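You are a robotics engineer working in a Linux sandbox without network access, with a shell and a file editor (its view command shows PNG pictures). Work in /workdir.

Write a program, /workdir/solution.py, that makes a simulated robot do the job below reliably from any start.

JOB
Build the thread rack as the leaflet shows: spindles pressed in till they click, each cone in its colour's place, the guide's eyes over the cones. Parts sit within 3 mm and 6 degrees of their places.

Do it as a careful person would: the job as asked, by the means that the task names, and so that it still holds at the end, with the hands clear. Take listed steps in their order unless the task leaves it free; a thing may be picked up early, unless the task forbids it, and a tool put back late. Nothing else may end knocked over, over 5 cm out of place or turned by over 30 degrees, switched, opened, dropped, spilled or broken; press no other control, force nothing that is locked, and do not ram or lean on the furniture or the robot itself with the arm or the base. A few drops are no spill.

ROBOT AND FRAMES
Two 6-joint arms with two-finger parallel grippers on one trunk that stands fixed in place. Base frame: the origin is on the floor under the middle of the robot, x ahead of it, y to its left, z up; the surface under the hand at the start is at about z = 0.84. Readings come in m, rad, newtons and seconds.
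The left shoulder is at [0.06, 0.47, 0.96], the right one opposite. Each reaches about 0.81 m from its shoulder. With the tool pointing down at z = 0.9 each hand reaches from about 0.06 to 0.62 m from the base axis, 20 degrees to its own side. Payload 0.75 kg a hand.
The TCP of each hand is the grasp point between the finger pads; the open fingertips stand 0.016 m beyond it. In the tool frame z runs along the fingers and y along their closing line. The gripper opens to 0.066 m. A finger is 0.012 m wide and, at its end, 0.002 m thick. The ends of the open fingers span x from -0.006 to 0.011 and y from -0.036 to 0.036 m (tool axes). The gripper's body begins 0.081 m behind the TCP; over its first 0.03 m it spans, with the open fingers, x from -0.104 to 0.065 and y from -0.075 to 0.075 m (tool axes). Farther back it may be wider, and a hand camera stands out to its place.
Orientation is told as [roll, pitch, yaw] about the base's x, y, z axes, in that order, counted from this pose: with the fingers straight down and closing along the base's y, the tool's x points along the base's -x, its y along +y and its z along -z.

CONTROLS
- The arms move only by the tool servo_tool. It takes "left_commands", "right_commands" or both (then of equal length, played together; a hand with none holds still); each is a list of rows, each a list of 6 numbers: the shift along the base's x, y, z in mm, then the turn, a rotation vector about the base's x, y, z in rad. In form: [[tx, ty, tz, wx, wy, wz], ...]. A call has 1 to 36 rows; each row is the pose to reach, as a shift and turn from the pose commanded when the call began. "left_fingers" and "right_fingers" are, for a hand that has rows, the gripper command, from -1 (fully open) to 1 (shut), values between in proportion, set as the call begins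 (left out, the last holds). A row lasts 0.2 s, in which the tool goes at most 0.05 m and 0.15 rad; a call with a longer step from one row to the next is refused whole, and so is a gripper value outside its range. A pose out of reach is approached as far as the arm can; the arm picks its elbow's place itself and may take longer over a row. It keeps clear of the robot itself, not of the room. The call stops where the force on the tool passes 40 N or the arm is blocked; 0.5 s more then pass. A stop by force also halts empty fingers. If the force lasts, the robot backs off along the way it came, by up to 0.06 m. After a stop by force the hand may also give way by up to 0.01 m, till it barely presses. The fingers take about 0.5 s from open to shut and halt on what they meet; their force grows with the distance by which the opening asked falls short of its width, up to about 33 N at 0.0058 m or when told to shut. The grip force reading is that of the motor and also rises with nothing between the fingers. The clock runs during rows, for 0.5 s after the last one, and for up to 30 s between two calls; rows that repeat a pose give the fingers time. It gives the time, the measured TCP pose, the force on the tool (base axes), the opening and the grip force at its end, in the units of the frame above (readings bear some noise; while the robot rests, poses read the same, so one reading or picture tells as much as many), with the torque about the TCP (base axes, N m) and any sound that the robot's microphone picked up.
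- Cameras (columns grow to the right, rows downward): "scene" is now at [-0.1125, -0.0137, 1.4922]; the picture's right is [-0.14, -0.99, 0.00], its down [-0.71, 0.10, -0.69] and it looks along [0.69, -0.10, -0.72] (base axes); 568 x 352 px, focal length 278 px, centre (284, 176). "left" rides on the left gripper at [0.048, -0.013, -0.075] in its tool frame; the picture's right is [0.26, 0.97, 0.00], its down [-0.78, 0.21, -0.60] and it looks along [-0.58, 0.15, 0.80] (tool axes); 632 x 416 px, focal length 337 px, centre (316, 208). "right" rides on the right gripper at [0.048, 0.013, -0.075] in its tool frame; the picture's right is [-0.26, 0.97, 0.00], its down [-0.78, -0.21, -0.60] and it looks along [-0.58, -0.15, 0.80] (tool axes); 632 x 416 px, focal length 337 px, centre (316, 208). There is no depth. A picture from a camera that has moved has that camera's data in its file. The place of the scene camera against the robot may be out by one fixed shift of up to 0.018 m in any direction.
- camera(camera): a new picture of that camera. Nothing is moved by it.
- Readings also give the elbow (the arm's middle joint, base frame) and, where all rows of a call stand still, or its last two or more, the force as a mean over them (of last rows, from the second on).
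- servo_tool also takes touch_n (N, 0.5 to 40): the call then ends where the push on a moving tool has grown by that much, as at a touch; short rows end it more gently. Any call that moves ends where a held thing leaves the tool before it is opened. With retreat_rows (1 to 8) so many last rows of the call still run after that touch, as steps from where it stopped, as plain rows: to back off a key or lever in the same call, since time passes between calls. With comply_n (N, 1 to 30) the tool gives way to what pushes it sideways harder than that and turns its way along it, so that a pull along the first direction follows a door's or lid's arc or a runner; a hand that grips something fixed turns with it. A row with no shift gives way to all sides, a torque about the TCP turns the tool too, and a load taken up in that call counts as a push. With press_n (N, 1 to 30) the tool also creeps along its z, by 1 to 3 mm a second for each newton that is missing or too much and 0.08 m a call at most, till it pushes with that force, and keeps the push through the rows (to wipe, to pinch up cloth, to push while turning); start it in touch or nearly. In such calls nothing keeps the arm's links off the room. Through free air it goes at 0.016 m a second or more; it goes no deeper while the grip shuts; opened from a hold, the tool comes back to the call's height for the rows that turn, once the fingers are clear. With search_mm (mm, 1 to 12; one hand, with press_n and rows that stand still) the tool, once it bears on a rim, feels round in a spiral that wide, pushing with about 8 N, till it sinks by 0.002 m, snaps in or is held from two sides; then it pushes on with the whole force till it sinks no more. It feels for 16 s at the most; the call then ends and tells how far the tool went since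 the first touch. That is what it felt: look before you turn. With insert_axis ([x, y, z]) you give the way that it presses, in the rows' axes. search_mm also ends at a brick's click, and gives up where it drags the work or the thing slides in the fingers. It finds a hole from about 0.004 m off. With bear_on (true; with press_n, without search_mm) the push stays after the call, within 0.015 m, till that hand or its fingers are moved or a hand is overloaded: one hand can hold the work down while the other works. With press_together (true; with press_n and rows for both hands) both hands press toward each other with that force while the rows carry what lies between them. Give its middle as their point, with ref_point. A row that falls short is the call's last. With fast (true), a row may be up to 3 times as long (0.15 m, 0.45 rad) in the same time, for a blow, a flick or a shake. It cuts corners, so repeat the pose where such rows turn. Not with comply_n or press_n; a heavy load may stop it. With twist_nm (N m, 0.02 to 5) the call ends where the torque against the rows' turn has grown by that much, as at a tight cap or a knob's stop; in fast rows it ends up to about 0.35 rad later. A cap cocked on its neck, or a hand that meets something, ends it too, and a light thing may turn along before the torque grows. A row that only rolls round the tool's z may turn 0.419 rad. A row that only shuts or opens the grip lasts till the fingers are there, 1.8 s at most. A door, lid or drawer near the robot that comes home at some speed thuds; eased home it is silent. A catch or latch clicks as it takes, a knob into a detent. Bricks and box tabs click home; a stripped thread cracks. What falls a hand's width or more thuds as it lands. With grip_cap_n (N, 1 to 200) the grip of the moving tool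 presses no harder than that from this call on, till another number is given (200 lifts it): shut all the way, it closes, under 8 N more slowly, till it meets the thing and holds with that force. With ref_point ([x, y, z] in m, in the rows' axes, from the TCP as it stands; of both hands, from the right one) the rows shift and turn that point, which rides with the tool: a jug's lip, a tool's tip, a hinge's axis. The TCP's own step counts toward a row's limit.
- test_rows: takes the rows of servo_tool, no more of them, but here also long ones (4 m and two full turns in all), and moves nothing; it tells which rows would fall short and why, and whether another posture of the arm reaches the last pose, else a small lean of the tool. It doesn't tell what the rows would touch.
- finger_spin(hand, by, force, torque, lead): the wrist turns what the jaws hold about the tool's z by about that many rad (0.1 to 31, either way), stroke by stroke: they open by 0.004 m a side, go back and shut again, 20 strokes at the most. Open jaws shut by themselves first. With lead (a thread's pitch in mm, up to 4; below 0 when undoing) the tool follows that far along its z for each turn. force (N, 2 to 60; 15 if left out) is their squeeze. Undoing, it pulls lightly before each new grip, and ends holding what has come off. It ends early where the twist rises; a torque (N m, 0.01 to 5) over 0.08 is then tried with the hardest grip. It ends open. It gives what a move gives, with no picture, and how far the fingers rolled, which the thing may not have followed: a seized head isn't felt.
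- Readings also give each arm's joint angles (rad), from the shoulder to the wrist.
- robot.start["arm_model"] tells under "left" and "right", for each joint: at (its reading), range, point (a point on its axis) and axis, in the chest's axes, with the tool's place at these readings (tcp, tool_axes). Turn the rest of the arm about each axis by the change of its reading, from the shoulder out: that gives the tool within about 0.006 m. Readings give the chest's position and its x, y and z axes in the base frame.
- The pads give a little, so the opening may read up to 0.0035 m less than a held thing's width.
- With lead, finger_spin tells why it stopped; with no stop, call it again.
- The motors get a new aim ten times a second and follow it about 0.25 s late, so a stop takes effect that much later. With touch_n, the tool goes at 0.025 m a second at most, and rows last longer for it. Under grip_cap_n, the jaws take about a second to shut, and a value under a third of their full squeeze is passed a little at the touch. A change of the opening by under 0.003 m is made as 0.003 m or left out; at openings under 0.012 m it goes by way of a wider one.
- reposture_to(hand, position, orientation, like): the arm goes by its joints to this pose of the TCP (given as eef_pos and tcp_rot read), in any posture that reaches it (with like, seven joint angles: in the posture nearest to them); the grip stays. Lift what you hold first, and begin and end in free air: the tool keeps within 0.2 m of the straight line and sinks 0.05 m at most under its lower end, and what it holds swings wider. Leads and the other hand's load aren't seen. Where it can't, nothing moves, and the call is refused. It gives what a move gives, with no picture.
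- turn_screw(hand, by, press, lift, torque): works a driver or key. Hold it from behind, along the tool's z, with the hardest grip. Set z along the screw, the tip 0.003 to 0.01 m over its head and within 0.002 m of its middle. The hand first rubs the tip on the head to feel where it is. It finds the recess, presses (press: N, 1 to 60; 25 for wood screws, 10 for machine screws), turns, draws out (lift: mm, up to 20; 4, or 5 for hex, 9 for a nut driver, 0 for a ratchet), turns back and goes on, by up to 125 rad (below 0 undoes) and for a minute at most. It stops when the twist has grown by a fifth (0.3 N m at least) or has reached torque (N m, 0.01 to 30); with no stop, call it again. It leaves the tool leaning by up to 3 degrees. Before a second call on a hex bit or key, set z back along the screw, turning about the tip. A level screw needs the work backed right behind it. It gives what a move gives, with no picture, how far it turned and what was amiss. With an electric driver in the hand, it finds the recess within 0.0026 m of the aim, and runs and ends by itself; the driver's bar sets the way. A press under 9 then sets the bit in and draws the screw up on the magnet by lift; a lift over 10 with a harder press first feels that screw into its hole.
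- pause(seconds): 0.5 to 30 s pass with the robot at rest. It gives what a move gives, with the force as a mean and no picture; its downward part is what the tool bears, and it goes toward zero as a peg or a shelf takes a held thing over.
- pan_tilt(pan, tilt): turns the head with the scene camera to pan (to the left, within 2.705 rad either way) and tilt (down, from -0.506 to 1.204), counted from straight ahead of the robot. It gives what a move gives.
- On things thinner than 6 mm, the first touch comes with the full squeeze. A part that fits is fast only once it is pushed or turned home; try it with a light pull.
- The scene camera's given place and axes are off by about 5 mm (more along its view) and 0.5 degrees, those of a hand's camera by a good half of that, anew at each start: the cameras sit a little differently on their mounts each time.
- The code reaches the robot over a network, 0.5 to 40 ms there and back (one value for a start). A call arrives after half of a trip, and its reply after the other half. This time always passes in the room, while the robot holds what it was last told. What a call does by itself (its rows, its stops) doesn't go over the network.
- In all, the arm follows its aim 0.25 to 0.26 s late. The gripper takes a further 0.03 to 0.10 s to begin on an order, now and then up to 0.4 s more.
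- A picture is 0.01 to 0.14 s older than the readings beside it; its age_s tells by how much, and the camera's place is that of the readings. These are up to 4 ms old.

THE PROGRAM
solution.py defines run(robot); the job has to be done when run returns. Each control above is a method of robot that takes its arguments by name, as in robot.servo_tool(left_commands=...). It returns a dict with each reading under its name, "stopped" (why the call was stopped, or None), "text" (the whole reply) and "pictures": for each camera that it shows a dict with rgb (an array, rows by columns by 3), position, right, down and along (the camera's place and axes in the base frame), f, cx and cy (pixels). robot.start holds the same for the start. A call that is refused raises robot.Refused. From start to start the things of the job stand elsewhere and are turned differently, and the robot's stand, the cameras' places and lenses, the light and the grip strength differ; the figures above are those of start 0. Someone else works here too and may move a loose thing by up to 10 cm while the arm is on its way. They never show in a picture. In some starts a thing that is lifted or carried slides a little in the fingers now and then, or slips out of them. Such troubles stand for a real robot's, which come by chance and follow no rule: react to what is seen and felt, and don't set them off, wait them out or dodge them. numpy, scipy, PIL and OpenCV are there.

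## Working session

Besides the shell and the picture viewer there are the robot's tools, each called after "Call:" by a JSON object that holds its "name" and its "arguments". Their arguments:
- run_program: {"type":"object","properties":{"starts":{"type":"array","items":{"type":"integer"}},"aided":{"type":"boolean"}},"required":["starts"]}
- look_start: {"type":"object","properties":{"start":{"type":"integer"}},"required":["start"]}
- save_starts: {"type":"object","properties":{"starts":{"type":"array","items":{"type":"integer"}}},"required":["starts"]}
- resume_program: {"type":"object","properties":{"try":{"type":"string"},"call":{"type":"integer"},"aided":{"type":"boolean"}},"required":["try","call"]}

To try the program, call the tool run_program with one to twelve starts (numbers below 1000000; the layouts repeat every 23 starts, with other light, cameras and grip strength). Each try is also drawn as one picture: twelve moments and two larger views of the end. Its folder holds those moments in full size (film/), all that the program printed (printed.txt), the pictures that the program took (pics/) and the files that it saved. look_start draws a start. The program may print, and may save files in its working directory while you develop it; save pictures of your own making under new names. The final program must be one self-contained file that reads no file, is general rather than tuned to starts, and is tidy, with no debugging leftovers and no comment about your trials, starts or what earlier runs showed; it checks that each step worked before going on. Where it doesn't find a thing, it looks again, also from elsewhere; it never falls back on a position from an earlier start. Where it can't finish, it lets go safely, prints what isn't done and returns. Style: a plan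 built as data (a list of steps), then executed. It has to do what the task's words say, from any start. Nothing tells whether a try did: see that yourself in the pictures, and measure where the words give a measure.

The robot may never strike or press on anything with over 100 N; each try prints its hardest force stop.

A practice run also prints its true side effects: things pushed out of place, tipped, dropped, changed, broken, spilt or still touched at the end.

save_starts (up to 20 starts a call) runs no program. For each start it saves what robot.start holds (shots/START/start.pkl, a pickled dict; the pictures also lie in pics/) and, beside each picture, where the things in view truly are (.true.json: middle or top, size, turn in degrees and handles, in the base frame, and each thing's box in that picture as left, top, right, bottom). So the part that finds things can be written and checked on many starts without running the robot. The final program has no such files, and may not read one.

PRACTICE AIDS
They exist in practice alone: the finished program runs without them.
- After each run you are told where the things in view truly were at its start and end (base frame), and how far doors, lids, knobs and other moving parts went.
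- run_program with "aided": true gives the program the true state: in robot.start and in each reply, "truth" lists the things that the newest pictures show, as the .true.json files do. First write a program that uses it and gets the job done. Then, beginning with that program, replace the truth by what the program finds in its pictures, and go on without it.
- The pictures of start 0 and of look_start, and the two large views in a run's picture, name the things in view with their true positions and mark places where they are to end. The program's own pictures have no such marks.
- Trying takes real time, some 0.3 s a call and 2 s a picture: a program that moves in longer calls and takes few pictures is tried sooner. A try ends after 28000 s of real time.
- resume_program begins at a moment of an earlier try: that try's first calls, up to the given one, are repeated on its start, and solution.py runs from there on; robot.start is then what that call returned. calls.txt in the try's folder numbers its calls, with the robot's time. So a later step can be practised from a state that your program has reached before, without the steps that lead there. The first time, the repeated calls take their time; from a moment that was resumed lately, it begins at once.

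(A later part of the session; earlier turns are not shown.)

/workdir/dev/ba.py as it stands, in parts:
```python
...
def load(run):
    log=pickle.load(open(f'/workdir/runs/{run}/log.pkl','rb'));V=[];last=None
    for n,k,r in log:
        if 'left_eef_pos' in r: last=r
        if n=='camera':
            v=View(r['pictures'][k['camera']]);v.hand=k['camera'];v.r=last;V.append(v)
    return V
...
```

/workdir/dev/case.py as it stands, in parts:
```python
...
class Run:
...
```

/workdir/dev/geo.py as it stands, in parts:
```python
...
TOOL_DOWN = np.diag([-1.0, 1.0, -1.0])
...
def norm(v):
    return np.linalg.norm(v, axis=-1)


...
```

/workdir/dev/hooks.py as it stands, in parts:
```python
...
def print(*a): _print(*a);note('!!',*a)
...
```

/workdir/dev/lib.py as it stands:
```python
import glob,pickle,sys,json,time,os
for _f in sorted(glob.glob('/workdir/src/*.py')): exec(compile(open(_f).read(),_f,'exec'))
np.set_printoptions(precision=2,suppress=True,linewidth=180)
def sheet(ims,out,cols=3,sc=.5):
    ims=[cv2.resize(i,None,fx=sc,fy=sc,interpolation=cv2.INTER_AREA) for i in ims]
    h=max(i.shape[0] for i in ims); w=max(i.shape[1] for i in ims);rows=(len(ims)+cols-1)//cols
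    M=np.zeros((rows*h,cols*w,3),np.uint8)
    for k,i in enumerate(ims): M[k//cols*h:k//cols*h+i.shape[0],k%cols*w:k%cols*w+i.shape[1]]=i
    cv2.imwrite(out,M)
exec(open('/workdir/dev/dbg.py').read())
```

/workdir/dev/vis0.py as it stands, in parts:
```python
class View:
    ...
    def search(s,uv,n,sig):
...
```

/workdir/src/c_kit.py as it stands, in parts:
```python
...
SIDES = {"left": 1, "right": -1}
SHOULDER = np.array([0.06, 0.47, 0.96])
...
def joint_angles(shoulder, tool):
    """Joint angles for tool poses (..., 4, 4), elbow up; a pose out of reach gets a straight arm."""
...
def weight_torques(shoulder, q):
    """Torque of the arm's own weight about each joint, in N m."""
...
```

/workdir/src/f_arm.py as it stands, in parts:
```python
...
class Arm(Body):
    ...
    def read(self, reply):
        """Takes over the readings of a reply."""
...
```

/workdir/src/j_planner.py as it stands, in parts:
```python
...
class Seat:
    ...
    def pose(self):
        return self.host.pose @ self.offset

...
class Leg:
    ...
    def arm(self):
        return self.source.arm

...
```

```bash
cd /workdir; ls runs/036_start119 | head -80; grep -v "^      step" runs/036_start119/detail.txt | sed -E 's/ (boa|red|yel|blu|hol|gui|fin|pad)[0-9]+\/[0-9]+(\[[^]]*\])?//g' | cut -c1-330 | sed -n 20,140p
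```

```text
calls.txt
detail.txt
film
film.png
log.pkl
looks.pkl
o0011.jpg
o0013.jpg
o0015.jpg
o0017.jpg
o0019.jpg
o0021.jpg
o0022.jpg
o0027.jpg
o0029.jpg
o0038.jpg
o0044.jpg
o0045.jpg
o0049.jpg
o0057.jpg
o0058.jpg
o0065.jpg
o0066.jpg
o0067.jpg
o0072.jpg
o0074.jpg
o0083.jpg
o0086.jpg
o0087.jpg
o0091.jpg
o0099.jpg
o0100.jpg
o0114.jpg
o0115.jpg
o0118.jpg
o0120.jpg
o0123.jpg
o0125.jpg
o0134.jpg
o0138.jpg
o0140.jpg
o0142.jpg
o0146.jpg
o0149.jpg
o0152.jpg
o0157.jpg
o0164.jpg
pics
printed.txt
solution.py
states.pkl
  > refit_held 3mm/1deg [-5 3 -3] 03mm0.83
#57 look left 2.2s bas99/60[-5 2 0] spi41/81[-4 2 -2] 
  > refit_held 2mm/1deg [-4 2 0] 02mm0.60
#58 look right 24.6s bas92/396[-5 2 0] spi75/73[-4 2 0] spi93/42[-5 2 0] mas88/13[-5 2 0] 
  > enter #58 140.0s rel [ 1.  -1.8  5.1] tilt [-1.8 -1.1  0. ] sd [0.4 1.5 0.3]
   #61 servo_tool {} heard: snap
  > push #61 4.3s 8 [0.  0.3 0.9] F [ 11.6 -11.9   3.9] snap
  > push #62 4.7s 4 [-0.5 -0.1  0.9] F [ 6.9 -7.7  1.5] snap
#65 look right 9.1s bas92/418[-5 2 0] spi84/90[-4 2 0] spi92/54[-5 2 0] spi97/44[-5 2 0] mas91/19[-5 2 0] 
#66 look left 7.4s bas91/147[-5 2 0] spi75/112[-4 2 0] 
  > leave_in_seat #66 23.2s 
== call 66 t=153 spindle right [-0.   0.   0.2]
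#67 look head 3.1s bas86/90[-5 2 0] spi90/26[-4 2 0] spi93/13[-5 2 0] mas91/34[-5 2 0] 
  > plan_legs #67 2.1s spindle L45/36(1.0)
#72 look left 60.7s bas85/89[-5 2 0] spi80/107[-5 2 0] spi82/20[-5 2 0] 
#74 look left 58.8s bas94/63[-5 2 0] spi74/108[-5 2 0] spi91/19[-5 2 0] 
  > grasp #79 200.3s True spindle w 8.6 F 33
#83 look left 3.9s bas93/61[-5 1 0] spi65/105[-5 2 0] spi83/71[-5 2 0] 
  > plan_legs #83 0.1s spindle L45/36(0.6)
  > watch #85 10.2s right
#86 look left 3.5s bas88/268[-5 2 0] spi75/100[-4 2 0] spi66/103[-5 2 1] 
#87 look right 11.4s bas93/296[-5 1 0] spi75/71[-4 1 0] spi73/108[-5 1 1] 
#91 look right 5.9s bas92/292[-5 1 0] spi76/74[-4 1 0] spi77/113[-6 1 0] 
#99 look left 5.2s bas85/173[-5 1 0] spi81/48[-4 1 0] spi58/100[-5 1 1] 
  > refit_held 1mm/1deg [-5 1 1] 01mm0.65
#100 look right 26.1s bas92/286[-5 1 0] spi73/71[-4 1 0] spi80/92[-5 1 1] 
  > enter #100 128.5s rel [-0.7  0.6  6.5] tilt [ 1.2  1.6 -0. ] sd [0.4 0.9 0.3]
  > push #102 5.4s 8 [-2.   1.9  2.3] F [ 4.9 -4.9  2.5] 
  > push #103 5.4s 11 [-2.4  2.   1.9] F [ 3.4 -2.1  4.8] 
  > push #104 5.4s 14 [-2.9  2.1  1.6] F [-0.5 -0.2  7.5] 
  > push #105 5.1s 17 [-2.3  1.6  0.3] F [-1.4  1.1 11.5] 
  > push #106 3.7s 20 [-2.5  1.9 -0.1] F [-2.8  1.9 14.7] 
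  > push #107 4.7s 23 [-2.5  1.8 -0.2] F [-3.7  3.  16.6] 
  > push #108 4.0s 26 [-2.5  1.5 -0.3] F [-5.1  4.3 19.1] 
  > push #109 4.3s 29 [-2.5  1.3 -1.1] F [-1.8  2.6 20.1] 
  > push #110 3.5s 32 [-2.9  1.7 -4.2] F [-3.2  2.7 22.3] 
  > push #111 4.6s 4 [-2.5  1.2 -3.9] F [-2.6  2.9  4.2] 
#114 look right 2.7s bas93/309[-4 1 0] spi75/69[-4 1 0] spi51/100[-3 -1 3] 
#115 look left 56.0s bas87/176[-4 1 0] spi78/55[-4 1 0] spi47/102[-3 0 1] 
!! spindle, middle: the spindle has not gone home
  > recover #117 24.2s 
#118 look head 6.4s bas82/106[-4 1 0] spi87/26[-4 1 0] spi56/14[-3 0 1] mas92/41[-5 2 0] 
  > plan_legs #118 2.1s spindle L45/36(1.2)
#120 look left 10.2s bas84/219[-4 2 0] spi71/101[-4 2 0] spi30/114[-3 0 1] LOST: spindle
  > grasp #121 28.4s False spindle w 31.7 F 0
  > plan_legs #121 1.8s spindle L40/36(2.0)
#123 look left 22.5s bas77/112[-4 1 0] spi73/108[-5 2 0] LOST: spindle
#125 look left 30.5s bas86/66[-4 1 0] spi68/105[-5 2 0] LOST: spindle
  > grasp #130 85.6s True spindle w 8.4 F 33
#134 look left 7.1s spi61/101[-5 2 0] LOST: spindle
  > refit_held 1mm/0deg [-5 2 1] 01mm0.70
  > plan_legs #134 0.1s spindle L41/36(1.7)
!! spindle, middle: the left arm has no free way
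  > recover #137 3.1s 
#138 look head 14.9s bas84/179[-4 1 0] spi89/26[-4 1 0] spi73/27[-3 0 1] mas91/20[-5 2 0] LOST: spindle
#140 look head 12.4s bas85/194 spi89/26[-4 1 0] spi75/27[-3 0 1] mas87/89[-5 2 0] LOST: spindle
#142 look right 8.6s bas93/386[-4 1 0] spi85/54[-4 1 0] spi86/74[-5 1 3] 
  > search #142 68.8s 
  > plan_legs #142 0.1s spindle L41/36(1.8)
!! spindle, middle: the left arm has no free way
  > recover #145 2.6s 
#146 look head 3.4s bas85/191 spi89/26[-4 1 0] spi92/29[-5 2 -1] mas88/89[-5 2 0] 
  > plan_legs #146 0.1s spindle L41/36(1.9)
!! spindle, middle: the left arm has no free way
  > recover #148 4.4s 
#149 look head 5.2s bas85/191 spi89/26[-4 1 0] spi90/28[-5 2 -1] mas88/88[-5 2 0] 
  > plan_legs #149 0.1s spindle L41/36(1.9)
!! spindle, middle: the left arm has no free way
  > recover #151 5.1s 
#152 look head 3.2s bas85/190 spi89/26[-4 1 0] spi90/28[-5 2 -1] mas88/88[-5 2 0] 
  > plan_legs #152 0.1s spindle L41/36(1.9)
!! spindle, middle: the left arm has no free way
  > recover #154 5.2s 
!! Giving up: the left arm has no free way
#157 look left 3.1s bas81/182[-4 1 0] spi90/31[-4 1 -1] spi35/100[-5 2 0] 
  > refit_held 0mm/1deg [-4 2 0] 00mm0.67
#164 look left 9.9s bas87/288[-4 1 0] spi96/27[-4 1 -1] spi82/125[-5 1 0] 
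  > set_down #164 61.2s 
!! Not done: spindle (middle), spindle (left), pad (right), pad (middle), pad (left), holder (left), holder (middle), holder (right), red cone (left), yellow cone (middle), blue cone (right), mast (socket), guide (socket)
!! calls 166 pics 42 t 433.7 real 1356
```

```bash
cd /workdir; cat dev/hooks.py; cat dev/case.py; cat dev/x5.py; cat build.py
```

```text
# ---- dev hooks ----
import pickle,time,traceback,os,base64,zlib
np.set_printoptions(precision=1,suppress=True,linewidth=220)
DETAIL=[];SAVE=True;OUT='.'
def note(*a): DETAIL.append(' '.join(map(str,a)))
class Log:
    def __init__(s,robot):
        s.truth={};s.robot=robot;s.start=robot.start;s.Refused=robot.Refused;s.log=[];s.add('start',{},robot.start)
    def add(s,n,k,r):
        if 'left_eef_pos' in r: s.last=r
        if r.get('truth'): s.truth={'now':r['truth']}
        r=dict(r)
        if SAVE: r['pictures']={c:{**p,'rgb':cv2.imencode('.png',p['rgb'])[1]} for c,p in (r.get('pictures') or {}).items()}
        s.log.append((n,k,r))
    def __getattr__(s,n):
        def f(**k):
            r=getattr(s.robot,n)(**k);s.add(n,k,r)
            extra=[l for l in r['text'].split('\n') if l and (not l.startswith(('left','right','chest','head','t:','truth','force stops so far','Force stops so far')) or 'of reach' in l)] if n!='camera' else []
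            extra=[l for l in extra if not l.startswith('Played') or len(l)>60]
            extra=[l for l in extra if not l.startswith('stops so far')]
            if extra and n not in('reposture_to','pan_tilt'): note('   #%d'%(len(s.log)-1),n,{a:b for a,b in k.items() if 'commands' not in a},' | '.join(extra)[:400])
            return r
        return f
def terr(job,t):
    e=truth_error(t,getattr(job.robot,'truth',{}).get('now',[]))
    return '' if e is None or norm(e[0])>60 else str(e[0].round().astype(int)).replace('  ',' ').replace('[ ','[')
_look=Lookout.look;LOOKS={}
def look(self,arm=None,*a,**k):
    t0=time.time();st=dump_state(self);st['c']=st['c'].astype(np.float32);LOOKS[len(self.robot.log)]=(arm and arm.name,st)
    v=_look(self,arm,*a,**k);n=len(self.robot.log)-1
    note('#%d look %s %.1fs'%(n,arm.name if arm else 'head',time.time()-t0),' '.join('%s%d/%d%s'%(t.name[:3],100*v.sights[t][0],v.sights[t][1],terr(self,t) if ERRS else '') for t in self.things+self.fingers if v.sights.get(t,(0,0))[1]>=12 and t.name!='stand'),
         'LOST:' if any(not t.known for t in self.things) else '',*[t.name for t in self.things if not t.known])
    cv2.imwrite(OUT+'/o%04d.jpg'%n,overlay(self,v),[1,88])
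    return v
Lookout.look=look
ERRS=True
STATES={}
def mark(job,label):
    n=len(job.robot.log)-1;STATES[n]=(label,dump_state(job));note('== call',n,'t=%.0f'%job.robot.last['t'],label)
def dev_run(robot,body):
    L=Log(robot);t0=time.time()
    try: body(L)
    except Exception: print(traceback.format_exc()[-1500:])
    finally:
        print('calls',len(L.log),'pics',sum(n=='camera' for n,_,_ in L.log),'t',L.last['t'],'real %.0f'%(time.time()-t0))
        open(OUT+'/detail.txt','w').write('\n'.join(DETAIL)+'\n')
        if SAVE: pickle.dump(L.log,open('log.pkl','wb'));pickle.dump(STATES,open('states.pkl','wb'));pickle.dump(LOOKS,open('looks.pkl','wb'))
_step=Arm.step
def step(self,goal):
    m=_step(self,goal);note('      step %s z %.1f miss'%(self.name[0],goal[2,3]*1000),m*1000,'F',self.force,'w %.1f'%(self.width*1000));return m
Arm.step=step
def rel(job,t,seat):
    g=gap(seat,t.pose);return 'rel %s tilt %s sd %s'%(g[:3]*1000,swing(seat[:3,2],t.pose[:3,2])/DEG,np.sqrt(np.diag(t.doubt(t.pose[:3,3],job.base)))*1000)
def truths(job,name):
    return [(x['centre'],x['tilt'],x['foot_top_z']) for x in job.robot.truth.get('now',[]) if x['name']==name]

def show(l):
    h=l.hold
    return '%s%d/%d(%.1f)'%(l.arm.name[0].upper(),math.acos(-h.pose[2,2])/DEG+.5,h.grip.spot[2],l.cost)+('*' if h.pose[2,0]<-.01 else '')
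def spy(cls,name,text=lambda self,r,*a:'',marked=False):
    f=getattr(cls,name)
    def g(self,*a,**k):
        t0=time.time();r=f(self,*a,**k);note('  >',name,'#%d'%(len(self.robot.log)-1),'%.1fs'%(time.time()-t0),text(self,r,*a))
        if marked: mark(self,name)
        return r
    setattr(cls,name,g)
spy(Planner,'plan_legs',lambda s,r,t,*a:t[0].name+' '+'+'.join(map(show,r)))
spy(Handler,'grasp',lambda s,r,t,l:'%s %s w %.1f F %.0f'%(r,t.name,l.arm.width*1000,s.robot.last[l.arm.name+'_finger_force']))
spy(Handler,'watch',lambda s,r,*a:str(r and r.name))
spy(Handler,'enter',lambda s,r,a,seat:rel(s,a.held,seat.pose))
for _n in('set_down','hand_over','clear_the_way','recover'): spy(Handler,_n)
spy(Lookout,'search');_rf=Lookout.refit_held
def refit_held(self,v,a,g):
    p=a.held.pose;_rf(self,v,a,g);d=gap(p,a.held.pose)
    if norm(d)>0: note('  > refit_held','%.0fmm/%.0fdeg'%(norm(d[:3])*1e3,norm(d[3:])/DEG),terr(self,a.held),'0%.0fmm%.2f'%(norm(d[:3])*1e3,v.sights[a.held][0]))
Lookout.refit_held=refit_held
spy(Arm,'push',lambda s,r,t,p,F:'%s %s F %s %s'%(F,gap(t,s.pose)[:3]*1000,s.force,s.heard))
spy(Handler,'leave_in_seat',lambda s,r,a,seat,o:str(seat.off_plumb(s.guide)*1000) if seat.tips else '')
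_print=print
def print(*a): _print(*a);note('!!',*a)
_carry_out=Job.carry_out
def carry_out(self,step):
    if step in self.done: return
    _carry_out(self,step);mark(self,'%s %s %s'%(step.part,step.place,gap(self.seat(step).pose,self.done[step].pose)[:3]*1000))
Job.carry_out=carry_out
_survey=Job.survey
def survey(self):
    if RESUME: return load_state(self,RESUME[1])
    _survey(self);mark(self,'surveyed')
Job.survey=survey
real_run=run
exec(open('/workdir/dev/lib.py').read());exec(open('/workdir/dev/state.py').read())
class Stub:
    class Refused(Exception): pass
    def camera(s,camera): return s.reply
def dec(r):
    r=dict(r);r['pictures']={c:{**p,'rgb':cv2.imdecode(p['rgb'],1)} for c,p in r['pictures'].items()};return r
class Run:
    def __init__(s,name):
        s.d=glob.glob('/workdir/runs/'+name)[0];s.name=s.d.split('/')[-1]
        s.log=pickle.load(open(s.d+'/log.pkl','rb'));s.looks=pickle.load(open(s.d+'/looks.pkl','rb')) if os.path.exists(s.d+'/looks.pkl') else {}
        s.marks=pickle.load(open(s.d+'/states.pkl','rb'))
    def job(s,n,st=None):
        r=Stub();r.start=s.log[0][2];j=Job(r);name=None
        if st is None: name,st=s.looks[n];r.reply=dec(s.log[n][2])
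        load_state(j,{**st,'c':st['c'].astype(float)});j.truth=s.log[n][2].get('truth') or []
        return j,{a.name:a for a in j.arms}.get(name)
def line(j,v,least=12):
    def terr(t):
        e=truth_error(t,j.truth) if isinstance(t,Thing) else None
        return '' if e is None else '[far]' if norm(e[0])>60 else str(e[0].round().astype(int)).replace('  ',' ').replace('[ ','[')
    return ' '.join('%s%d/%d%s'%(t.name[:3],100*v.sights[t][0],v.sights[t][1],terr(t)) for t in j.things+j.fingers if v.sights.get(t,(0,0))[1]>=least and t.name!='stand')+' '+' '.join('-'+t.name[:3] for t in j.things if not t.known)
body=real_run
#!/usr/bin/env python3
"""build.py [experiment.py [run call]] : final build, or dev build with hooks and an experiment"""
import glob,sys,pickle,base64,zlib
s=''.join(open(f).read().rstrip('\n')+'\n\n\n' for f in sorted(glob.glob('/workdir/src/*.py'))).rstrip('\n')+'\n'
if len(sys.argv)>1:
    s+=open('/workdir/dev/dbg.py').read()+open('/workdir/dev/state.py').read()+open('/workdir/dev/hooks.py').read()
    st=None
    if len(sys.argv)>2:
        st=pickle.load(open(glob.glob(f'/workdir/runs/{sys.argv[2]}/states.pkl')[0],'rb'))[int(sys.argv[3])]
    s+='RESUME=pickle.loads(zlib.decompress(base64.b64decode(%r)))\n'%base64.b64encode(zlib.compress(pickle.dumps(st)))
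    s+=open('/workdir/dev/'+sys.argv[1]).read()+'\ndef run(robot): dev_run(robot,body)\n'
open('/workdir/solution.py','w').write(s);compile(s,'solution.py','exec');print(s.count('\n'),'lines')
```

```bash
cd /workdir; awk '/^#86 look/,/^#118/' runs/036_start119/detail.txt | sed -E 's/ (boa|red|yel|blu|hol|gui|fin|pad)[0-9]+\/[0-9]+(\[[^]]*\])?//g' | cut -c1-250; cat mont.py | head -20; python3 - <<'E'
import pickle
L=pickle.load(open('/workdir/runs/036_start119/log.pkl','rb'))
for i,(n,k,r) in enumerate(L):
    if r.get('truth') and i>=83 and i<=146:
        print(i,n,k.get('camera'),[(x['name'],x.get('centre') or x.get('middle'),x.get('tilt')) for x in r['truth'] if 'spindle' in x['name'] or 'base' in x['name']])
E
```

```text
#86 look left 3.5s bas88/268[-5 2 0] spi75/100[-4 2 0] spi66/103[-5 2 1] 
#87 look right 11.4s bas93/296[-5 1 0] spi75/71[-4 1 0] spi73/108[-5 1 1] 
      step l z 921.2 miss [ 1.6 -0.4  0.9] F [ 0.8 -0.9  2. ] w 8.6
      step l z 917.2 miss [ 0.5 -0.6  0.5] F [ 0.3 -0.1  2.3] w 8.6
      step l z 913.1 miss [0.1 0.  1.5] F [ 0.4 -1.6  1.9] w 8.6
#91 look right 5.9s bas92/292[-5 1 0] spi76/74[-4 1 0] spi77/113[-6 1 0] 
      step l z 911.4 miss [-0.1 -2.   2.3] F [-6.2  7.5  0. ] w 8.6
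      step l z 909.6 miss [ 0.  -0.3  0.6] F [-6.8  7.4  0.5] w 8.6
      step l z 907.9 miss [0.2 0.2 1.9] F [-4.5  4.9  0.1] w 8.6
      step l z 905.2 miss [-0.2  0.8 -0.9] F [ 1.1 -0.3  2.1] w 8.6
      step l z 902.5 miss [ 0.2 -0.2 -1. ] F [ 1.5 -1.1  2.2] w 8.6
      step l z 899.8 miss [-0.2  0.2 -3.4] F [-1.1  0.2  5. ] w 8.6
      step l z 897.1 miss [ 0.7 -0.6  0.5] F [ 1.2 -1.4  1.6] w 8.6
#99 look left 5.2s bas85/173[-5 1 0] spi81/48[-4 1 0] spi58/100[-5 1 1] 
  > refit_held 1mm/1deg [-5 1 1] 01mm0.65
#100 look right 26.1s bas92/286[-5 1 0] spi73/71[-4 1 0] spi80/92[-5 1 1] 
  > enter #100 128.5s rel [-0.7  0.6  6.5] tilt [ 1.2  1.6 -0. ] sd [0.4 0.9 0.3]
      step l z 891.3 miss [ 0.5 -1.1 -2.8] F [ 8.  -8.5 -3.2] w 8.6
  > push #102 5.4s 8 [-2.   1.9  2.3] F [ 4.9 -4.9  2.5] 
  > push #103 5.4s 11 [-2.4  2.   1.9] F [ 3.4 -2.1  4.8] 
  > push #104 5.4s 14 [-2.9  2.1  1.6] F [-0.5 -0.2  7.5] 
  > push #105 5.1s 17 [-2.3  1.6  0.3] F [-1.4  1.1 11.5] 
  > push #106 3.7s 20 [-2.5  1.9 -0.1] F [-2.8  1.9 14.7] 
  > push #107 4.7s 23 [-2.5  1.8 -0.2] F [-3.7  3.  16.6] 
  > push #108 4.0s 26 [-2.5  1.5 -0.3] F [-5.1  4.3 19.1] 
  > push #109 4.3s 29 [-2.5  1.3 -1.1] F [-1.8  2.6 20.1] 
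  > push #110 3.5s 32 [-2.9  1.7 -4.2] F [-3.2  2.7 22.3] 
  > push #111 4.6s 4 [-2.5  1.2 -3.9] F [-2.6  2.9  4.2] 
#114 look right 2.7s bas93/309[-4 1 0] spi75/69[-4 1 0] spi51/100[-3 -1 3] 
#115 look left 56.0s bas87/176[-4 1 0] spi78/55[-4 1 0] spi47/102[-3 0 1] 
!! spindle, middle: the spindle has not gone home
  > recover #117 24.2s 
#118 look head 6.4s bas82/106[-4 1 0] spi87/26[-4 1 0] spi56/14[-3 0 1] mas92/41[-5 2 0] 
import sys,cv2,numpy as np
def mont(files,out,cols=3,scale=1.0,crop=None,label=True):
    ims=[]
    for f in files:
        im=cv2.imread(f)
        if crop: im=im[crop[1]:crop[3],crop[0]:crop[2]]
        im=cv2.resize(im,None,fx=scale,fy=scale,interpolation=cv2.INTER_CUBIC if scale>1 else cv2.INTER_AREA)
        if label: cv2.putText(im,f[-34:],(4,14),cv2.FONT_HERSHEY_SIMPLEX,0.45,(0,255,255),1)
        ims.append(im)
    h=max(i.shape[0] for i in ims); w=max(i.shape[1] for i in ims)
    rows=(len(ims)+cols-1)//cols
    M=np.zeros((rows*h,cols*w,3),np.uint8)
    for k,i in enumerate(ims): M[k//cols*h:k//cols*h+i.shape[0],k%cols*w:k%cols*w+i.shape[1]]=i
    cv2.imwrite(out,M)
if __name__=='__main__':
    mont(sys.argv[4:],sys.argv[1],int(sys.argv[2]),float(sys.argv[3]))
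83 camera left [('spindle', [0.552, -0.074, 0.899], 0), ('spindle', [0.509, 0.191, 0.939], 0), ('spindle', [0.605, 0.19, 0.896], 0), ('thread rack base', [0.575, 0.011, 0.873], 0)]
84 servo_tool None [('spindle', [0.552, -0.074, 0.899], 0), ('spindle', [0.551, 0.01, 0.934], 0), ('spindle', [0.605, 0.19, 0.896], 0), ('thread rack base', [0.575, 0.011, 0.873], 0)]
85 servo_tool None [('spindle', [0.552, -0.074, 0.899], 0), ('spindle', [0.551, 0.01, 0.931], 0), ('spindle', [0.605, 0.19, 0.896], 0), ('thread rack base', [0.575, 0.011, 0.873], 0)]
86 camera left [('spindle', [0.552, -0.074, 0.899], 0), ('spindle', [0.551, 0.01, 0.931], 0), ('spindle', [0.605, 0.19, 0.896], 0), ('thread rack base', [0.575, 0.011, 0.873], 0)]
87 camera right [('spindle', [0.552, -0.074, 0.899], 0), ('spindle', [0.551, 0.011, 0.931], 0), ('thread rack base', [0.575, 0.011, 0.873], 0)]
88 servo_tool None [('spindle', [0.552, -0.074, 0.899], 0), ('spindle', [0.551, 0.011, 0.929], 0), ('thread rack base', [0.575, 0.011, 0.873], 0)]
89 servo_tool None [('spindle', [0.552, -0.074, 0.899], 0), ('spindle', [0.553, 0.011, 0.925], 0), ('thread rack base', [0.575, 0.011, 0.873], 0)]
90 servo_tool None [('spindle', [0.552, -0.074, 0.899], 0), ('spindle', [0.553, 0.01, 0.92], 1), ('thread rack base', [0.575, 0.011, 0.873], 0)]
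91 camera right [('spindle', [0.552, -0.074, 0.899], 0), ('spindle', [0.553, 0.011, 0.92], 1), ('thread rack base', [0.575, 0.011, 0.873], 0)]
92 servo_tool None [('spindle', [0.552, -0.074, 0.899], 0), ('spindle', [0.553, 0.012, 0.918], 0), ('thread rack base', [0.575, 0.011, 0.873], 0)]
93 servo_tool None [('spindle', [0.552, -0.074, 0.899], 0), ('spindle', [0.553, 0.01, 0.917], 0), ('thread rack base', [0.575, 0.011, 0.873], 0)]
94 servo_tool None [('spindle', [0.552, -0.074, 0.899], 0), ('spindle', [0.553, 0.01, 0.915], 0), ('thread rack base', [0.575, 0.011, 0.873], 0)]
95 servo_tool None [('spindle', [0.552, -0.074, 0.899], 0), ('spindle', [0.554, 0.009, 0.915], 1), ('thread rack base', [0.575, 0.011, 0.873], 0)]
96 servo_tool None [('spindle', [0.552, -0.074, 0.899], 0), ('spindle', [0.553, 0.01, 0.912], 0), ('thread rack base', [0.575, 0.011, 0.873], 0)]
97 servo_tool None [('spindle', [0.552, -0.074, 0.899], 0), ('spindle', [0.553, 0.01, 0.912], 0), ('thread rack base', [0.575, 0.011, 0.873], 0)]
98 servo_tool None [('spindle', [0.552, -0.074, 0.899], 0), ('spindle', [0.553, 0.011, 0.905], 2), ('thread rack base', [0.575, 0.011, 0.873], 0)]
99 camera left [('spindle', [0.552, -0.074, 0.899], 0), ('spindle', [0.553, 0.011, 0.905], 2), ('thread rack base', [0.575, 0.011, 0.873], 0)]
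100 camera right [('spindle', [0.552, -0.074, 0.899], 0), ('spindle', [0.553, 0.011, 0.904], 2), ('thread rack base', [0.575, 0.011, 0.873], 0)]
101 servo_tool None [('spindle', [0.552, -0.074, 0.899], 0), ('spindle', [0.552, 0.012, 0.902], 1), ('thread rack base', [0.575, 0.011, 0.873], 0)]
102 servo_tool None [('spindle', [0.552, -0.074, 0.899], 0), ('spindle', [0.55, 0.013, 0.901], 5), ('thread rack base', [0.575, 0.011, 0.873], 0)]
103 servo_tool None [('spindle', [0.552, -0.074, 0.899], 0), ('spindle', [0.549, 0.013, 0.901], 6), ('thread rack base', [0.575, 0.011, 0.873], 0)]
104 servo_tool None [('spindle', [0.552, -0.074, 0.899], 0), ('spindle', [0.549, 0.013, 0.9], 7), ('thread rack base', [0.575, 0.011, 0.873], 0)]
105 servo_tool None [('spindle', [0.552, -0.074, 0.899], 0), ('spindle', [0.549, 0.013, 0.899], 7), ('thread rack base', [0.574, 0.011, 0.873], 0)]
106 servo_tool None [('spindle', [0.552, -0.074, 0.899], 0), ('spindle', [0.549, 0.013, 0.899], 6), ('thread rack base', [0.574, 0.011, 0.873], 0)]
107 servo_tool None [('spindle', [0.552, -0.074, 0.899], 0), ('spindle', [0.549, 0.013, 0.899], 6), ('thread rack base', [0.574, 0.011, 0.873], 0)]
108 servo_tool None [('spindle', [0.552, -0.074, 0.899], 0), ('spindle', [0.549, 0.013, 0.899], 6), ('thread rack base', [0.574, 0.011, 0.873], 0)]
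109 servo_tool None [('spindle', [0.552, -0.074, 0.899], 0), ('spindle', [0.549, 0.013, 0.899], 6), ('thread rack base', [0.574, 0.011, 0.873], 0)]
110 servo_tool None [('spindle', [0.552, -0.074, 0.899], 0), ('spindle', [0.549, 0.013, 0.899], 6), ('thread rack base', [0.574, 0.011, 0.873], 0)]
111 servo_tool None [('spindle', [0.552, -0.074, 0.899], 0), ('spindle', [0.55, 0.012, 0.899], 5), ('thread rack base', [0.574, 0.011, 0.873], 0)]
112 servo_tool None [('spindle', [0.552, -0.074, 0.899], 0), ('spindle', [0.549, 0.013, 0.899], 6), ('thread rack base', [0.574, 0.011, 0.873], 0)]
113 servo_tool None [('spindle', [0.552, -0.074, 0.899], 0), ('spindle', [0.549, 0.013, 0.899], 6), ('thread rack base', [0.574, 0.011, 0.873], 0)]
114 camera right [('spindle', [0.552, -0.074, 0.899], 0), ('spindle', [0.549, 0.013, 0.899], 6), ('thread rack base', [0.574, 0.011, 0.873], 0)]
115 camera left [('spindle', [0.552, -0.074, 0.899], 0), ('spindle', [0.549, 0.013, 0.899], 6), ('thread rack base', [0.574, 0.011, 0.873], 0)]
116 reposture_to None [('spindle', [0.552, -0.074, 0.899], 0), ('spindle', [0.549, 0.013, 0.899], 6), ('thread rack base', [0.574, 0.011, 0.873], 0)]
117 reposture_to None [('spindle', [0.552, -0.074, 0.899], 0), ('spindle', [0.549, 0.013, 0.899], 6), ('thread rack base', [0.574, 0.011, 0.873], 0)]
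118 camera scene [('spindle', [0.552, -0.074, 0.899], 0), ('spindle', [0.549, 0.013, 0.899], 6), ('thread rack base', [0.574, 0.011, 0.873], 0)]
119 servo_tool None [('spindle', [0.552, -0.074, 0.899], 0), ('spindle', [0.549, 0.013, 0.899], 6), ('thread rack base', [0.574, 0.011, 0.873], 0)]
120 camera left [('spindle', [0.552, -0.074, 0.899], 0), ('spindle', [0.549, 0.013, 0.899], 6), ('thread rack base', [0.574, 0.011, 0.873], 0)]
121 servo_tool None [('spindle', [0.552, -0.074, 0.899], 0), ('spindle', [0.549, 0.013, 0.899], 6), ('thread rack base', [0.574, 0.011, 0.873], 0)]
122 servo_tool None [('spindle', [0.552, -0.074, 0.899], 0), ('spindle', [0.549, 0.013, 0.899], 6), ('thread rack base', [0.574, 0.011, 0.873], 0)]
123 camera left [('spindle', [0.552, -0.074, 0.899], 0), ('spindle', [0.549, 0.013, 0.899], 6), ('spindle', [0.605, 0.19, 0.896], 0), ('thread rack base', [0.574, 0.011, 0.873], 0)]
124 servo_tool None [('spindle', [0.552, -0.074, 0.899], 0), ('spindle', [0.549, 0.013, 0.899], 6), ('spindle', [0.605, 0.19, 0.896], 0), ('thread rack base', [0.574, 0.011, 0.873], 0)]
125 camera left [('spindle', [0.552, -0.074, 0.899], 0), ('spindle', [0.549, 0.013, 0.899], 6), ('spindle', [0.605, 0.19, 0.896], 0), ('thread rack base', [0.574, 0.011, 0.873], 0)]
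126 servo_tool None [('spindle', [0.552, -0.074, 0.899], 0), ('spindle', [0.549, 0.013, 0.899], 6), ('spindle', [0.605, 0.19, 0.896], 0), ('thread rack base', [0.574, 0.011, 0.873], 0)]
127 servo_tool None [('spindle', [0.552, -0.074, 0.899], 0), ('spindle', [0.549, 0.013, 0.899], 6), ('spindle', [0.605, 0.19, 0.896], 0), ('thread rack base', [0.574, 0.011, 0.873], 0)]
128 servo_tool None [('spindle', [0.552, -0.074, 0.899], 0), ('spindle', [0.549, 0.013, 0.899], 6), ('spindle', [0.605, 0.19, 0.896], 0), ('thread rack base', [0.574, 0.011, 0.873], 0)]
129 servo_tool None [('spindle', [0.552, -0.074, 0.899], 0), ('spindle', [0.549, 0.013, 0.899], 6), ('spindle', [0.605, 0.19, 0.896], 0), ('thread rack base', [0.574, 0.011, 0.873], 0)]
130 servo_tool None [('spindle', [0.552, -0.074, 0.899], 0), ('spindle', [0.549, 0.013, 0.899], 6), ('spindle', [0.605, 0.191, 0.896], 1), ('thread rack base', [0.574, 0.011, 0.873], 0)]
131 servo_tool None [('spindle', [0.552, -0.074, 0.899], 0), ('spindle', [0.549, 0.013, 0.899], 6), ('spindle', [0.604, 0.191, 0.909], 1), ('thread rack base', [0.574, 0.011, 0.873], 0)]
132 servo_tool None [('spindle', [0.552, -0.074, 0.899], 0), ('spindle', [0.549, 0.013, 0.899], 6), ('spindle', [0.603, 0.192, 0.919], 1), ('thread rack base', [0.574, 0.011, 0.873], 0)]
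133 servo_tool None [('spindle', [0.552, -0.074, 0.899], 0), ('spindle', [0.549, 0.013, 0.899], 6), ('spindle', [0.605, 0.19, 0.941], 1), ('thread rack base', [0.574, 0.011, 0.873], 0)]
134 camera left [('spindle', [0.552, -0.074, 0.899], 0), ('spindle', [0.549, 0.013, 0.899], 6), ('spindle', [0.605, 0.19, 0.941], 1), ('thread rack base', [0.574, 0.011, 0.873], 0)]
135 servo_tool None [('spindle', [0.552, -0.074, 0.899], 0), ('spindle', [0.549, 0.013, 0.899], 6), ('spindle', [0.606, 0.19, 0.947], 1), ('thread rack base', [0.574, 0.011, 0.873], 0)]
136 reposture_to None [('spindle', [0.552, -0.074, 0.899], 0), ('spindle', [0.549, 0.013, 0.899], 6), ('spindle', [0.606, 0.19, 0.947], 1), ('thread rack base', [0.574, 0.011, 0.873], 0)]
137 reposture_to None [('spindle', [0.552, -0.074, 0.899], 0), ('spindle', [0.549, 0.013, 0.899], 6), ('spindle', [0.606, 0.19, 0.947], 1), ('thread rack base', [0.574, 0.011, 0.873], 0)]
138 camera scene [('spindle', [0.552, -0.074, 0.899], 0), ('spindle', [0.549, 0.013, 0.899], 6), ('spindle', [0.606, 0.19, 0.947], 1), ('thread rack base', [0.574, 0.011, 0.873], 0)]
139 servo_tool None [('spindle', [0.552, -0.074, 0.899], 0), ('spindle', [0.549, 0.013, 0.899], 6), ('spindle', [0.35, 0.665, 1.298], 42)]
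140 camera scene [('spindle', [0.552, -0.074, 0.899], 0), ('spindle', [0.549, 0.013, 0.899], 6), ('spindle', [0.35, 0.665, 1.298], 42)]
141 servo_tool None [('spindle', [0.552, -0.074, 0.899], 0), ('spindle', [0.549, 0.013, 0.899], 6), ('spindle', [0.349, 0.666, 1.297], 42), ('thread rack base', [0.574, 0.011, 0.873], 0)]
142 camera right [('spindle', [0.552, -0.074, 0.899], 0), ('spindle', [0.549, 0.013, 0.899], 6), ('spindle', [0.349, 0.666, 1.297], 42), ('thread rack base', [0.574, 0.011, 0.873], 0)]
143 servo_tool None [('spindle', [0.552, -0.074, 0.899], 0), ('spindle', [0.549, 0.013, 0.899], 6), ('spindle', [0.349, 0.666, 1.297], 42)]
144 reposture_to None [('spindle', [0.552, -0.074, 0.899], 0), ('spindle', [0.549, 0.013, 0.899], 6), ('spindle', [0.35, 0.665, 1.297], 42)]
145 reposture_to None [('spindle', [0.552, -0.074, 0.899], 0), ('spindle', [0.549, 0.013, 0.899], 6), ('spindle', [0.349, 0.665, 1.297], 42)]
146 camera scene [('spindle', [0.552, -0.074, 0.899], 0), ('spindle', [0.549, 0.013, 0.899], 6), ('spindle', [0.349, 0.665, 1.297], 42)]
```

```bash
cd /workdir; cat > dev/pushes.py <<'E'
import pickle,glob,re,sys,numpy as np
for d in sorted(sum([glob.glob('/workdir/runs/%s_*'%a) for a in sys.argv[1:]],[])):
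    try: L=pickle.load(open(d+'/log.pkl','rb'))
    except Exception: continue
    lines=open(d+'/detail.txt').read().split('\n')
    cur=[];kind=None;arm=None
    for l in lines:
        m=re.search(r'> plan_legs #\d+ \S+ (\w+( cone)?) (\S+)',l)
        if m: kind,arm=m.group(1),m.group(3)
        m=re.search(r'> push #(\d+) \S+ (\d+) \[(.*?)\] F \[(.*?)\] ?(.*)',l)
        if m and kind=='spindle':
            n=int(m.group(1));miss=np.array(m.group(3).split(),float)
            p=np.array(L[n][2][('left' if arm[0]=='L' else 'right')+'_eef_pos'])
            sp=[x for x in L[n][2].get('truth') or [] if x['name']=='spindle']
            sp=min(sp,key=lambda x:np.linalg.norm(np.array(x['centre'])-p)) if sp else {'tilt':-1}
            cur.append('%s:%.0f,%.0f/%d%s'%(m.group(2),miss[0],miss[1],sp['tilt'],'!' if 'snap' in m.group(5) else ''))
        if ('> leave_in_seat' in l or l.startswith('!! ')) and cur:
            print(d[-12:],arm[:6],' '.join(cur),l[:40] if l.startswith('!!') else '');cur=[]
E
python3 dev/pushes.py 034 036 | cut -c1-200
```

```text
/034_start60 R45/36 8:-0,-1/1 11:-0,-1/1 14:-0,-1/1 17:-0,-1/1 20:-0,-1/0! 4:-0,-1/0! 
/034_start60 L46/36 8:-1,1/2 11:-1,1/2 14:-0,1/2! 4:-1,1/2! 
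/034_start60 L40/36 8:-2,2/4 11:-2,1/4 14:-2,1/4 17:-1,1/1! 4:-1,1/1! 
/034_start61 R45/36 8:-0,0/0! 4:-0,0/0! 
/034_start61 R41/36 8:0,0/0 11:-0,-0/0 14:-1,-0/0 17:-0,-0/0 20:-0,0/0! 4:-0,0/0! 
/034_start61 L39/36 8:-1,2/2 11:-1,2/2 14:-1,1/2! 4:-1,1/2! 
/034_start64 R45/36 8:0,-1/0 11:0,-1/0 14:0,-1/0 17:0,-1/0 20:-0,-1/0! 4:-0,-1/0! 
/034_start64 R45/36 8:0,-1/0 11:-0,-1/1 14:-0,-1/1 17:0,-0/0! 4:0,-0/0! 
/034_start64 L40/36 8:-1,1/2 11:-1,1/2 14:-1,1/2 17:-1,1/1! 4:-1,1/1! 
/034_start66 R45/36 8:-0,-0/0 11:-0,-0/0 14:0,-0/0! 4:-0,0/0! 
/034_start66 L45/36 8:-1,0/1 11:-1,1/2 14:-1,0/2 17:-1,1/2! 4:-1,1/2! 
/034_start66 L39/36 8:0,0/0 11:-0,0/0 14:-0,0/0! 4:-0,0/0! 
/034_start69 R45/36 8:0,0/0 11:0,0/0 14:0,-0/0! 4:0,-0/0! 
/034_start69 R45/36 8:0,0/0 11:-0,-0/0! 4:-0,-0/0! 
/034_start69 L44/36 8:-1,0/1 11:-1,0/1 14:-1,1/1! 4:-1,1/1! 
/034_start70 R45/36 8:0,-1/1 11:-0,-0/0! 4:-0,-0/0! 
/034_start70 L45/36 8:-1,1/1 11:-1,1/1! 4:-1,1/1! 
/034_start70 L45/36 8:0,-0/1 11:-0,0/0 14:-0,0/0 17:-0,0/0! 4:-0,0/0! 
/034_start71 R39/36 4:-1,0/0! 
/034_start71 R46/36 8:0,-0/1 11:0,-0/1 14:0,-0/1 17:0,-0/0! 4:-0,-0/0! 
/034_start71 L42/36 8:-3,-1/4 11:-2,-1/2! 4:-2,-2/0! 
/034_start77 R44/36 8:0,-1/0 11:-0,-1/0! 4:0,-1/0! 
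/034_start77 L45/36 8:0,-1/1 11:-0,-0/0 14:-1,0/1 17:-0,0/0! 4:-0,1/0! 
/034_start77 L41/36 8:-2,1/3 11:-2,1/3 14:-2,1/3 17:-2,0/3 20:-1,-0/0! 4:-1,0/0! 
/034_start81 R45/36 8:0,-2/0 11:0,-2/0 14:0,-2/0 17:0,-2/0! 4:0,-2/0! 
/034_start81 R45/36 8:0,-0/0 11:-0,-0/1 14:0,-0/0! 4:0,-0/0! 
/034_start81 R45/36 8:0,-0/0 11:-0,-1/0 14:-0,-1/1 17:-0,-1/1 20:0,-0/0! 4:-0,-0/0! 
/034_start91 R46/36 8:-0,0/0 11:-1,-0/1 14:-1,-0/1 17:-0,-0/0! 4:-1,-0/0! 
/034_start91 R43/36 8:1,0/1 11:1,0/0! 4:0,0/0! 
/034_start91 L40/36 8:-0,0/0! 4:-0,-0/0! 
/034_start98 R45/36 8:1,-1/1 11:0,-1/1 14:0,-1/1 17:0,-1/1 20:0,-0/0! 4:0,-0/0! 
/034_start98 R43/36 8:-0,-0/0 11:0,-0/0! 4:0,-0/0! 
/034_start98 L45/36 8:-0,-0/1 11:-0,-0/1 14:-1,-0/1 17:-1,-0/1 20:-1,-0/1 23:-1,-0/1! 4:-1,-0/1! 
036_start119 L50/54 8:0,0/1! 4:-0,-0/0! 
036_start119 L45/36 8:-2,2/5 11:-2,2/6 14:-3,2/7 17:-2,2/7 20:-2,2/6 23:-2,2/6 26:-2,2/6 29:-2,1/6 32:-3,2/6 4:-2,1/5 !! spindle, middle: the spindle has not 
/036_start72 R44/36 8:1,1/2 11:1,1/2 14:0,-0/1 17:-0,0/0! 4:-0,0/0! 
/036_start72 L45/36 8:1,0/1 11:0,0/1 14:-0,1/1 17:-0,1/1 20:-0,1/1! 4:-0,1/1! 
/036_start72 L40/36 8:0,-0/1 11:0,0/1 14:-0,0/1 17:-0,0/0! 4:-0,0/0! 
/036_start74 R45/36 8:0,-0/0 11:-0,-0/0! 4:-0,-0/0! 
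/036_start74 R45/36 8:-0,-1/0 11:-0,-0/0 14:0,0/0! 4:0,0/0! 
/036_start74 L45/36 8:-1,1/1 11:-1,1/1 14:-1,1/1 17:-1,1/1 20:-1,1/0! 4:-1,1/0! 
/036_start76 R44/36 8:1,0/1 11:0,-0/0! 4:0,-0/0! 
/036_start76 L46/36 8:1,-1/1 11:0,0/1 14:0,0/1 17:-0,1/1! 4:0,1/1! 
/036_start76 L41/36 8:0,-0/0 11:-0,-0/0! 4:-0,-0/0! 
/036_start78 R45/36 8:-0,0/1 11:-0,-0/1 14:-1,-0/1! 4:-1,-0/0! 
/036_start78 R46/36 8:-0,-0/1 11:0,-0/1 14:-0,-0/1 17:-0,-0/0! 4:-0,-0/0! 
/036_start78 L42/36 8:-0,0/0! 4:-0,0/0! 
/036_start80 R45/36 8:0,0/0 11:0,-0/0 14:-0,-0/0! 4:-0,-0/0! 
/036_start80 L45/36 8:-0,1/0 11:-0,1/1 14:-0,1/1 17:-0,1/1 20:-0,1/0! 4:-0,0/0! 
/036_start80 L45/36 8:0,0/0 11:0,0/0 14:0,1/0 17:0,1/0 20:0,0/0! 4:0,-0/0! 
/036_start82 R45/36 8:0,-2/0! 4:0,-2/0! 
/036_start82 R45/36 8:0,0/0 11:0,0/1 14:0,0/1 17:0,-0/0! 4:0,-0/0! 
/036_start82 L40/36 8:-2,3/6 11:-2,3/7 14:-2,2/6 17:-2,2/6 20:-2,3/6 4:-2,2/5 !! spindle, left: the spindle has not go
/036_start82 R41/36 8:0,0/1 11:-0,-0/0! 4:-0,0/0! 
/036_start86 R41/36 8:0,-1/1 11:-0,-1/1 14:-0,-0/1 17:0,-0/0! 4:-0,-0/0! 
/036_start86 R45/36 8:0,0/0 11:0,0/0 14:0,0/1 17:0,-0/1 20:0,0/0! 4:0,0/0! 
/036_start86 L40/36 8:-2,1/4 11:-2,1/5 14:-1,1/2! 4:-1,0/0! 
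/036_start88 R45/36 8:0,-0/0! 4:0,-0/0! 
/036_start88 R45/36 8:1,0/1 11:0,-0/1 14:0,-0/1 17:1,-0/0! 4:0,-0/0! 
/036_start88 R45/36 8:-0,0/0 11:-1,-0/0 14:-0,-0/0! 4:-0,-0/0! 
/036_start90 R44/36 8:1,1/0 11:1,0/0 14:1,0/0 17:0,0/0! 4:0,0/0! 
/036_start90 R45/36 8:0,-0/0! 4:0,-0/0! 
/036_start90 L40/36 8:0,0/0 11:-0,0/0 14:0,0/0! 4:0,0/0! 
/036_start93 R45/36 8:1,-0/1! 4:0,-0/1! 
/036_start93 L45/36 8:0,-0/0 11:0,0/0 14:-0,0/0! 4:-0,0/0! 
/036_start93 L45/36 8:0,-0/0 11:0,0/0 14:0,-0/0! 4:0,-0/0! 
/036_start96 L50/54 8:-2,4/5 11:-1,3/4 14:-1,3/4 17:-1,2/1! 4:-1,1/0! 
/036_start96 L45/36 8:-0,-0/1 11:-0,0/1 14:-1,0/0! 4:-1,0/0! 
/036_start96 L40/36 8:0,0/1 11:0,0/1 14:0,0/0! 4:-0,0/0! 
```

```bash
cd /workdir; export OMP_NUM_THREADS=1 OPENBLAS_NUM_THREADS=1; cat > dev/pq.py <<'E'
exec(open('/workdir/dev/case.py').read())
import sys
np.set_printoptions(precision=1,suppress=True,linewidth=200)
R=Run(sys.argv[1]);a,b=int(sys.argv[2]),int(sys.argv[3]);name=sys.argv[4]
sh=SHOULDER*[1,SIDES[name],1];q0=None
for n in range(a,b+1):
    r=R.log[n][2]
    if name+'_eef_pos' not in r or R.log[n][0]=='camera': continue
    rotation = Rotation.from_euler("xyz", r[name + "_tcp_rot"]).as_matrix() @ TOOL_DOWN
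    q = joint_angles(sh, pose(r[name + "_eef_pos"], rotation))
    if q0 is None: q0=q;p0=np.array(r[name+'_eef_pos']);print(q*100,weight_torques(sh,q))
    sp=[x for x in r.get('truth') or [] if x['name']=='spindle'];sp=min(sp,key=lambda x:norm(np.array(x['centre'])-r[name+'_eef_pos']))
    print(n,(q-q0)*1000,(np.array(r[name+'_eef_pos'])-p0)*1000,np.array(r[name+'_force']),sp['centre'],sp['tilt'])
E
cd dev; python3 pq.py 036_start119 95 112 left; grep -n "push" ../runs/036_start82/detail.txt | sed -n 8,14p; grep -n "push" ../runs/036_start96/detail.txt | head -3
```

```text
[-80.5  71.9 118.7  39.4  47.  254. ] [ 0.   7.9  3.2 -0.1  0.3  0. ]
95 [0. 0. 0. 0. 0. 0.] [0. 0. 0.] [ 1.1 -0.3  2.1] [0.554, 0.009, 0.915] 1
96 [-0.1  0.6  7.3  9.4 -4.6 -5.7] [-0.4  1.  -2.6] [ 1.5 -1.1  2.2] [0.553, 0.01, 0.912] 0
97 [ -0.7   2.    7.3  16.7  -8.1 -16.2] [-0.1  0.6 -2.9] [-1.1  0.2  5. ] [0.553, 0.01, 0.912] 0
98 [ -0.9   7.7  19.5  30.3 -22.1 -29.8] [-0.9  1.4 -9.6] [ 1.2 -1.4  1.6] [0.553, 0.011, 0.905] 2
101 [   1.6   -5.7   75.7  101.4 -100.4 -111.8] [ -1.8   2.8 -12.5] [ 8.  -8.5 -3.2] [0.552, 0.012, 0.902] 1
102 [  -5.5   -5.1   79.   146.5  -88.3 -159.3] [ -3.4   3.4 -14.2] [ 4.9 -4.9  2.5] [0.55, 0.013, 0.901] 5
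103 [  -6.7   -4.8   78.6  149.1  -84.4 -161.3] [ -3.8   3.5 -14.6] [ 3.4 -2.1  4.8] [0.549, 0.013, 0.901] 6
104 [  -5.2   -5.3   78.1  128.8  -83.4 -141.7] [ -4.2   3.6 -14.9] [-0.5 -0.2  7.5] [0.549, 0.013, 0.9] 7
105 [  -6.8    1.    68.6  130.7  -73.1 -142.9] [ -3.7   3.1 -16.2] [-1.4  1.1 11.5] [0.549, 0.013, 0.899] 7
106 [  -7.8    1.6   68.7  136.9  -70.4 -149.6] [ -3.9   3.3 -16.7] [-2.8  1.9 14.7] [0.549, 0.013, 0.899] 6
107 [  -8.4    1.9   68.8  142.   -70.6 -154.7] [ -3.9   3.2 -16.8] [-3.7  3.  16.6] [0.549, 0.013, 0.899] 6
108 [  -8.3    4.1   62.1  128.2  -62.9 -140.7] [ -3.8   2.9 -16.8] [-5.1  4.3 19.1] [0.549, 0.013, 0.899] 6
109 [  -7.5    5.6   61.6  121.5  -64.7 -130.3] [ -3.8   2.7 -17.6] [-1.8  2.6 20.1] [0.549, 0.013, 0.899] 6
110 [  -9.    10.2   62.3  132.5  -62.5 -145.5] [ -4.2   3.1 -20.8] [-3.2  2.7 22.3] [0.549, 0.013, 0.899] 6
111 [  -8.6    8.6   70.4  152.   -79.7 -169.7] [ -3.8   2.6 -20.5] [-2.6  2.9  4.2] [0.55, 0.012, 0.899] 5
112 [  -8.3    9.9   69.1  151.3  -90.5 -164.2] [ -3.3   0.8 -19.6] [-0.4  0.2  1.5] [0.549, 0.013, 0.899] 6
128:  > push #157 3.6s 8 [-2.   2.6 -1. ] F [ 1.5 -1.9 -0.5] 
129:  > push #158 4.4s 11 [-1.9  2.6 -1.7] F [-0.9  0.5  5.2] 
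130:  > push #159 5.1s 14 [-1.5  2.1 -3.2] F [-0.5 -0.8 10.2] 
131:  > push #160 3.8s 17 [-1.6  1.9 -3.2] F [-5.5  5.3 12.3] 
132:  > push #161 4.7s 20 [-1.8  2.6 -7.2] F [-4.   4.2 12.4] 
133:  > push #162 4.8s 4 [-1.6  2.  -7.2] F [ 6.1 -5.7  1.3] 
168:  > push #204 5.1s 8 [0.1 0.3 2.7] F [ 0.4 -0.4  4.4] 
42:  > push #65 3.6s 8 [-2.5  3.6  1.4] F [-4.7  3.9  1.9] 
43:  > push #66 4.8s 11 [-1.3  2.9  0.5] F [ 2.4 -2.2  7.7] 
44:  > push #67 4.7s 14 [-1.3  3.   0.4] F [-4.4  5.3 10.6] 
```

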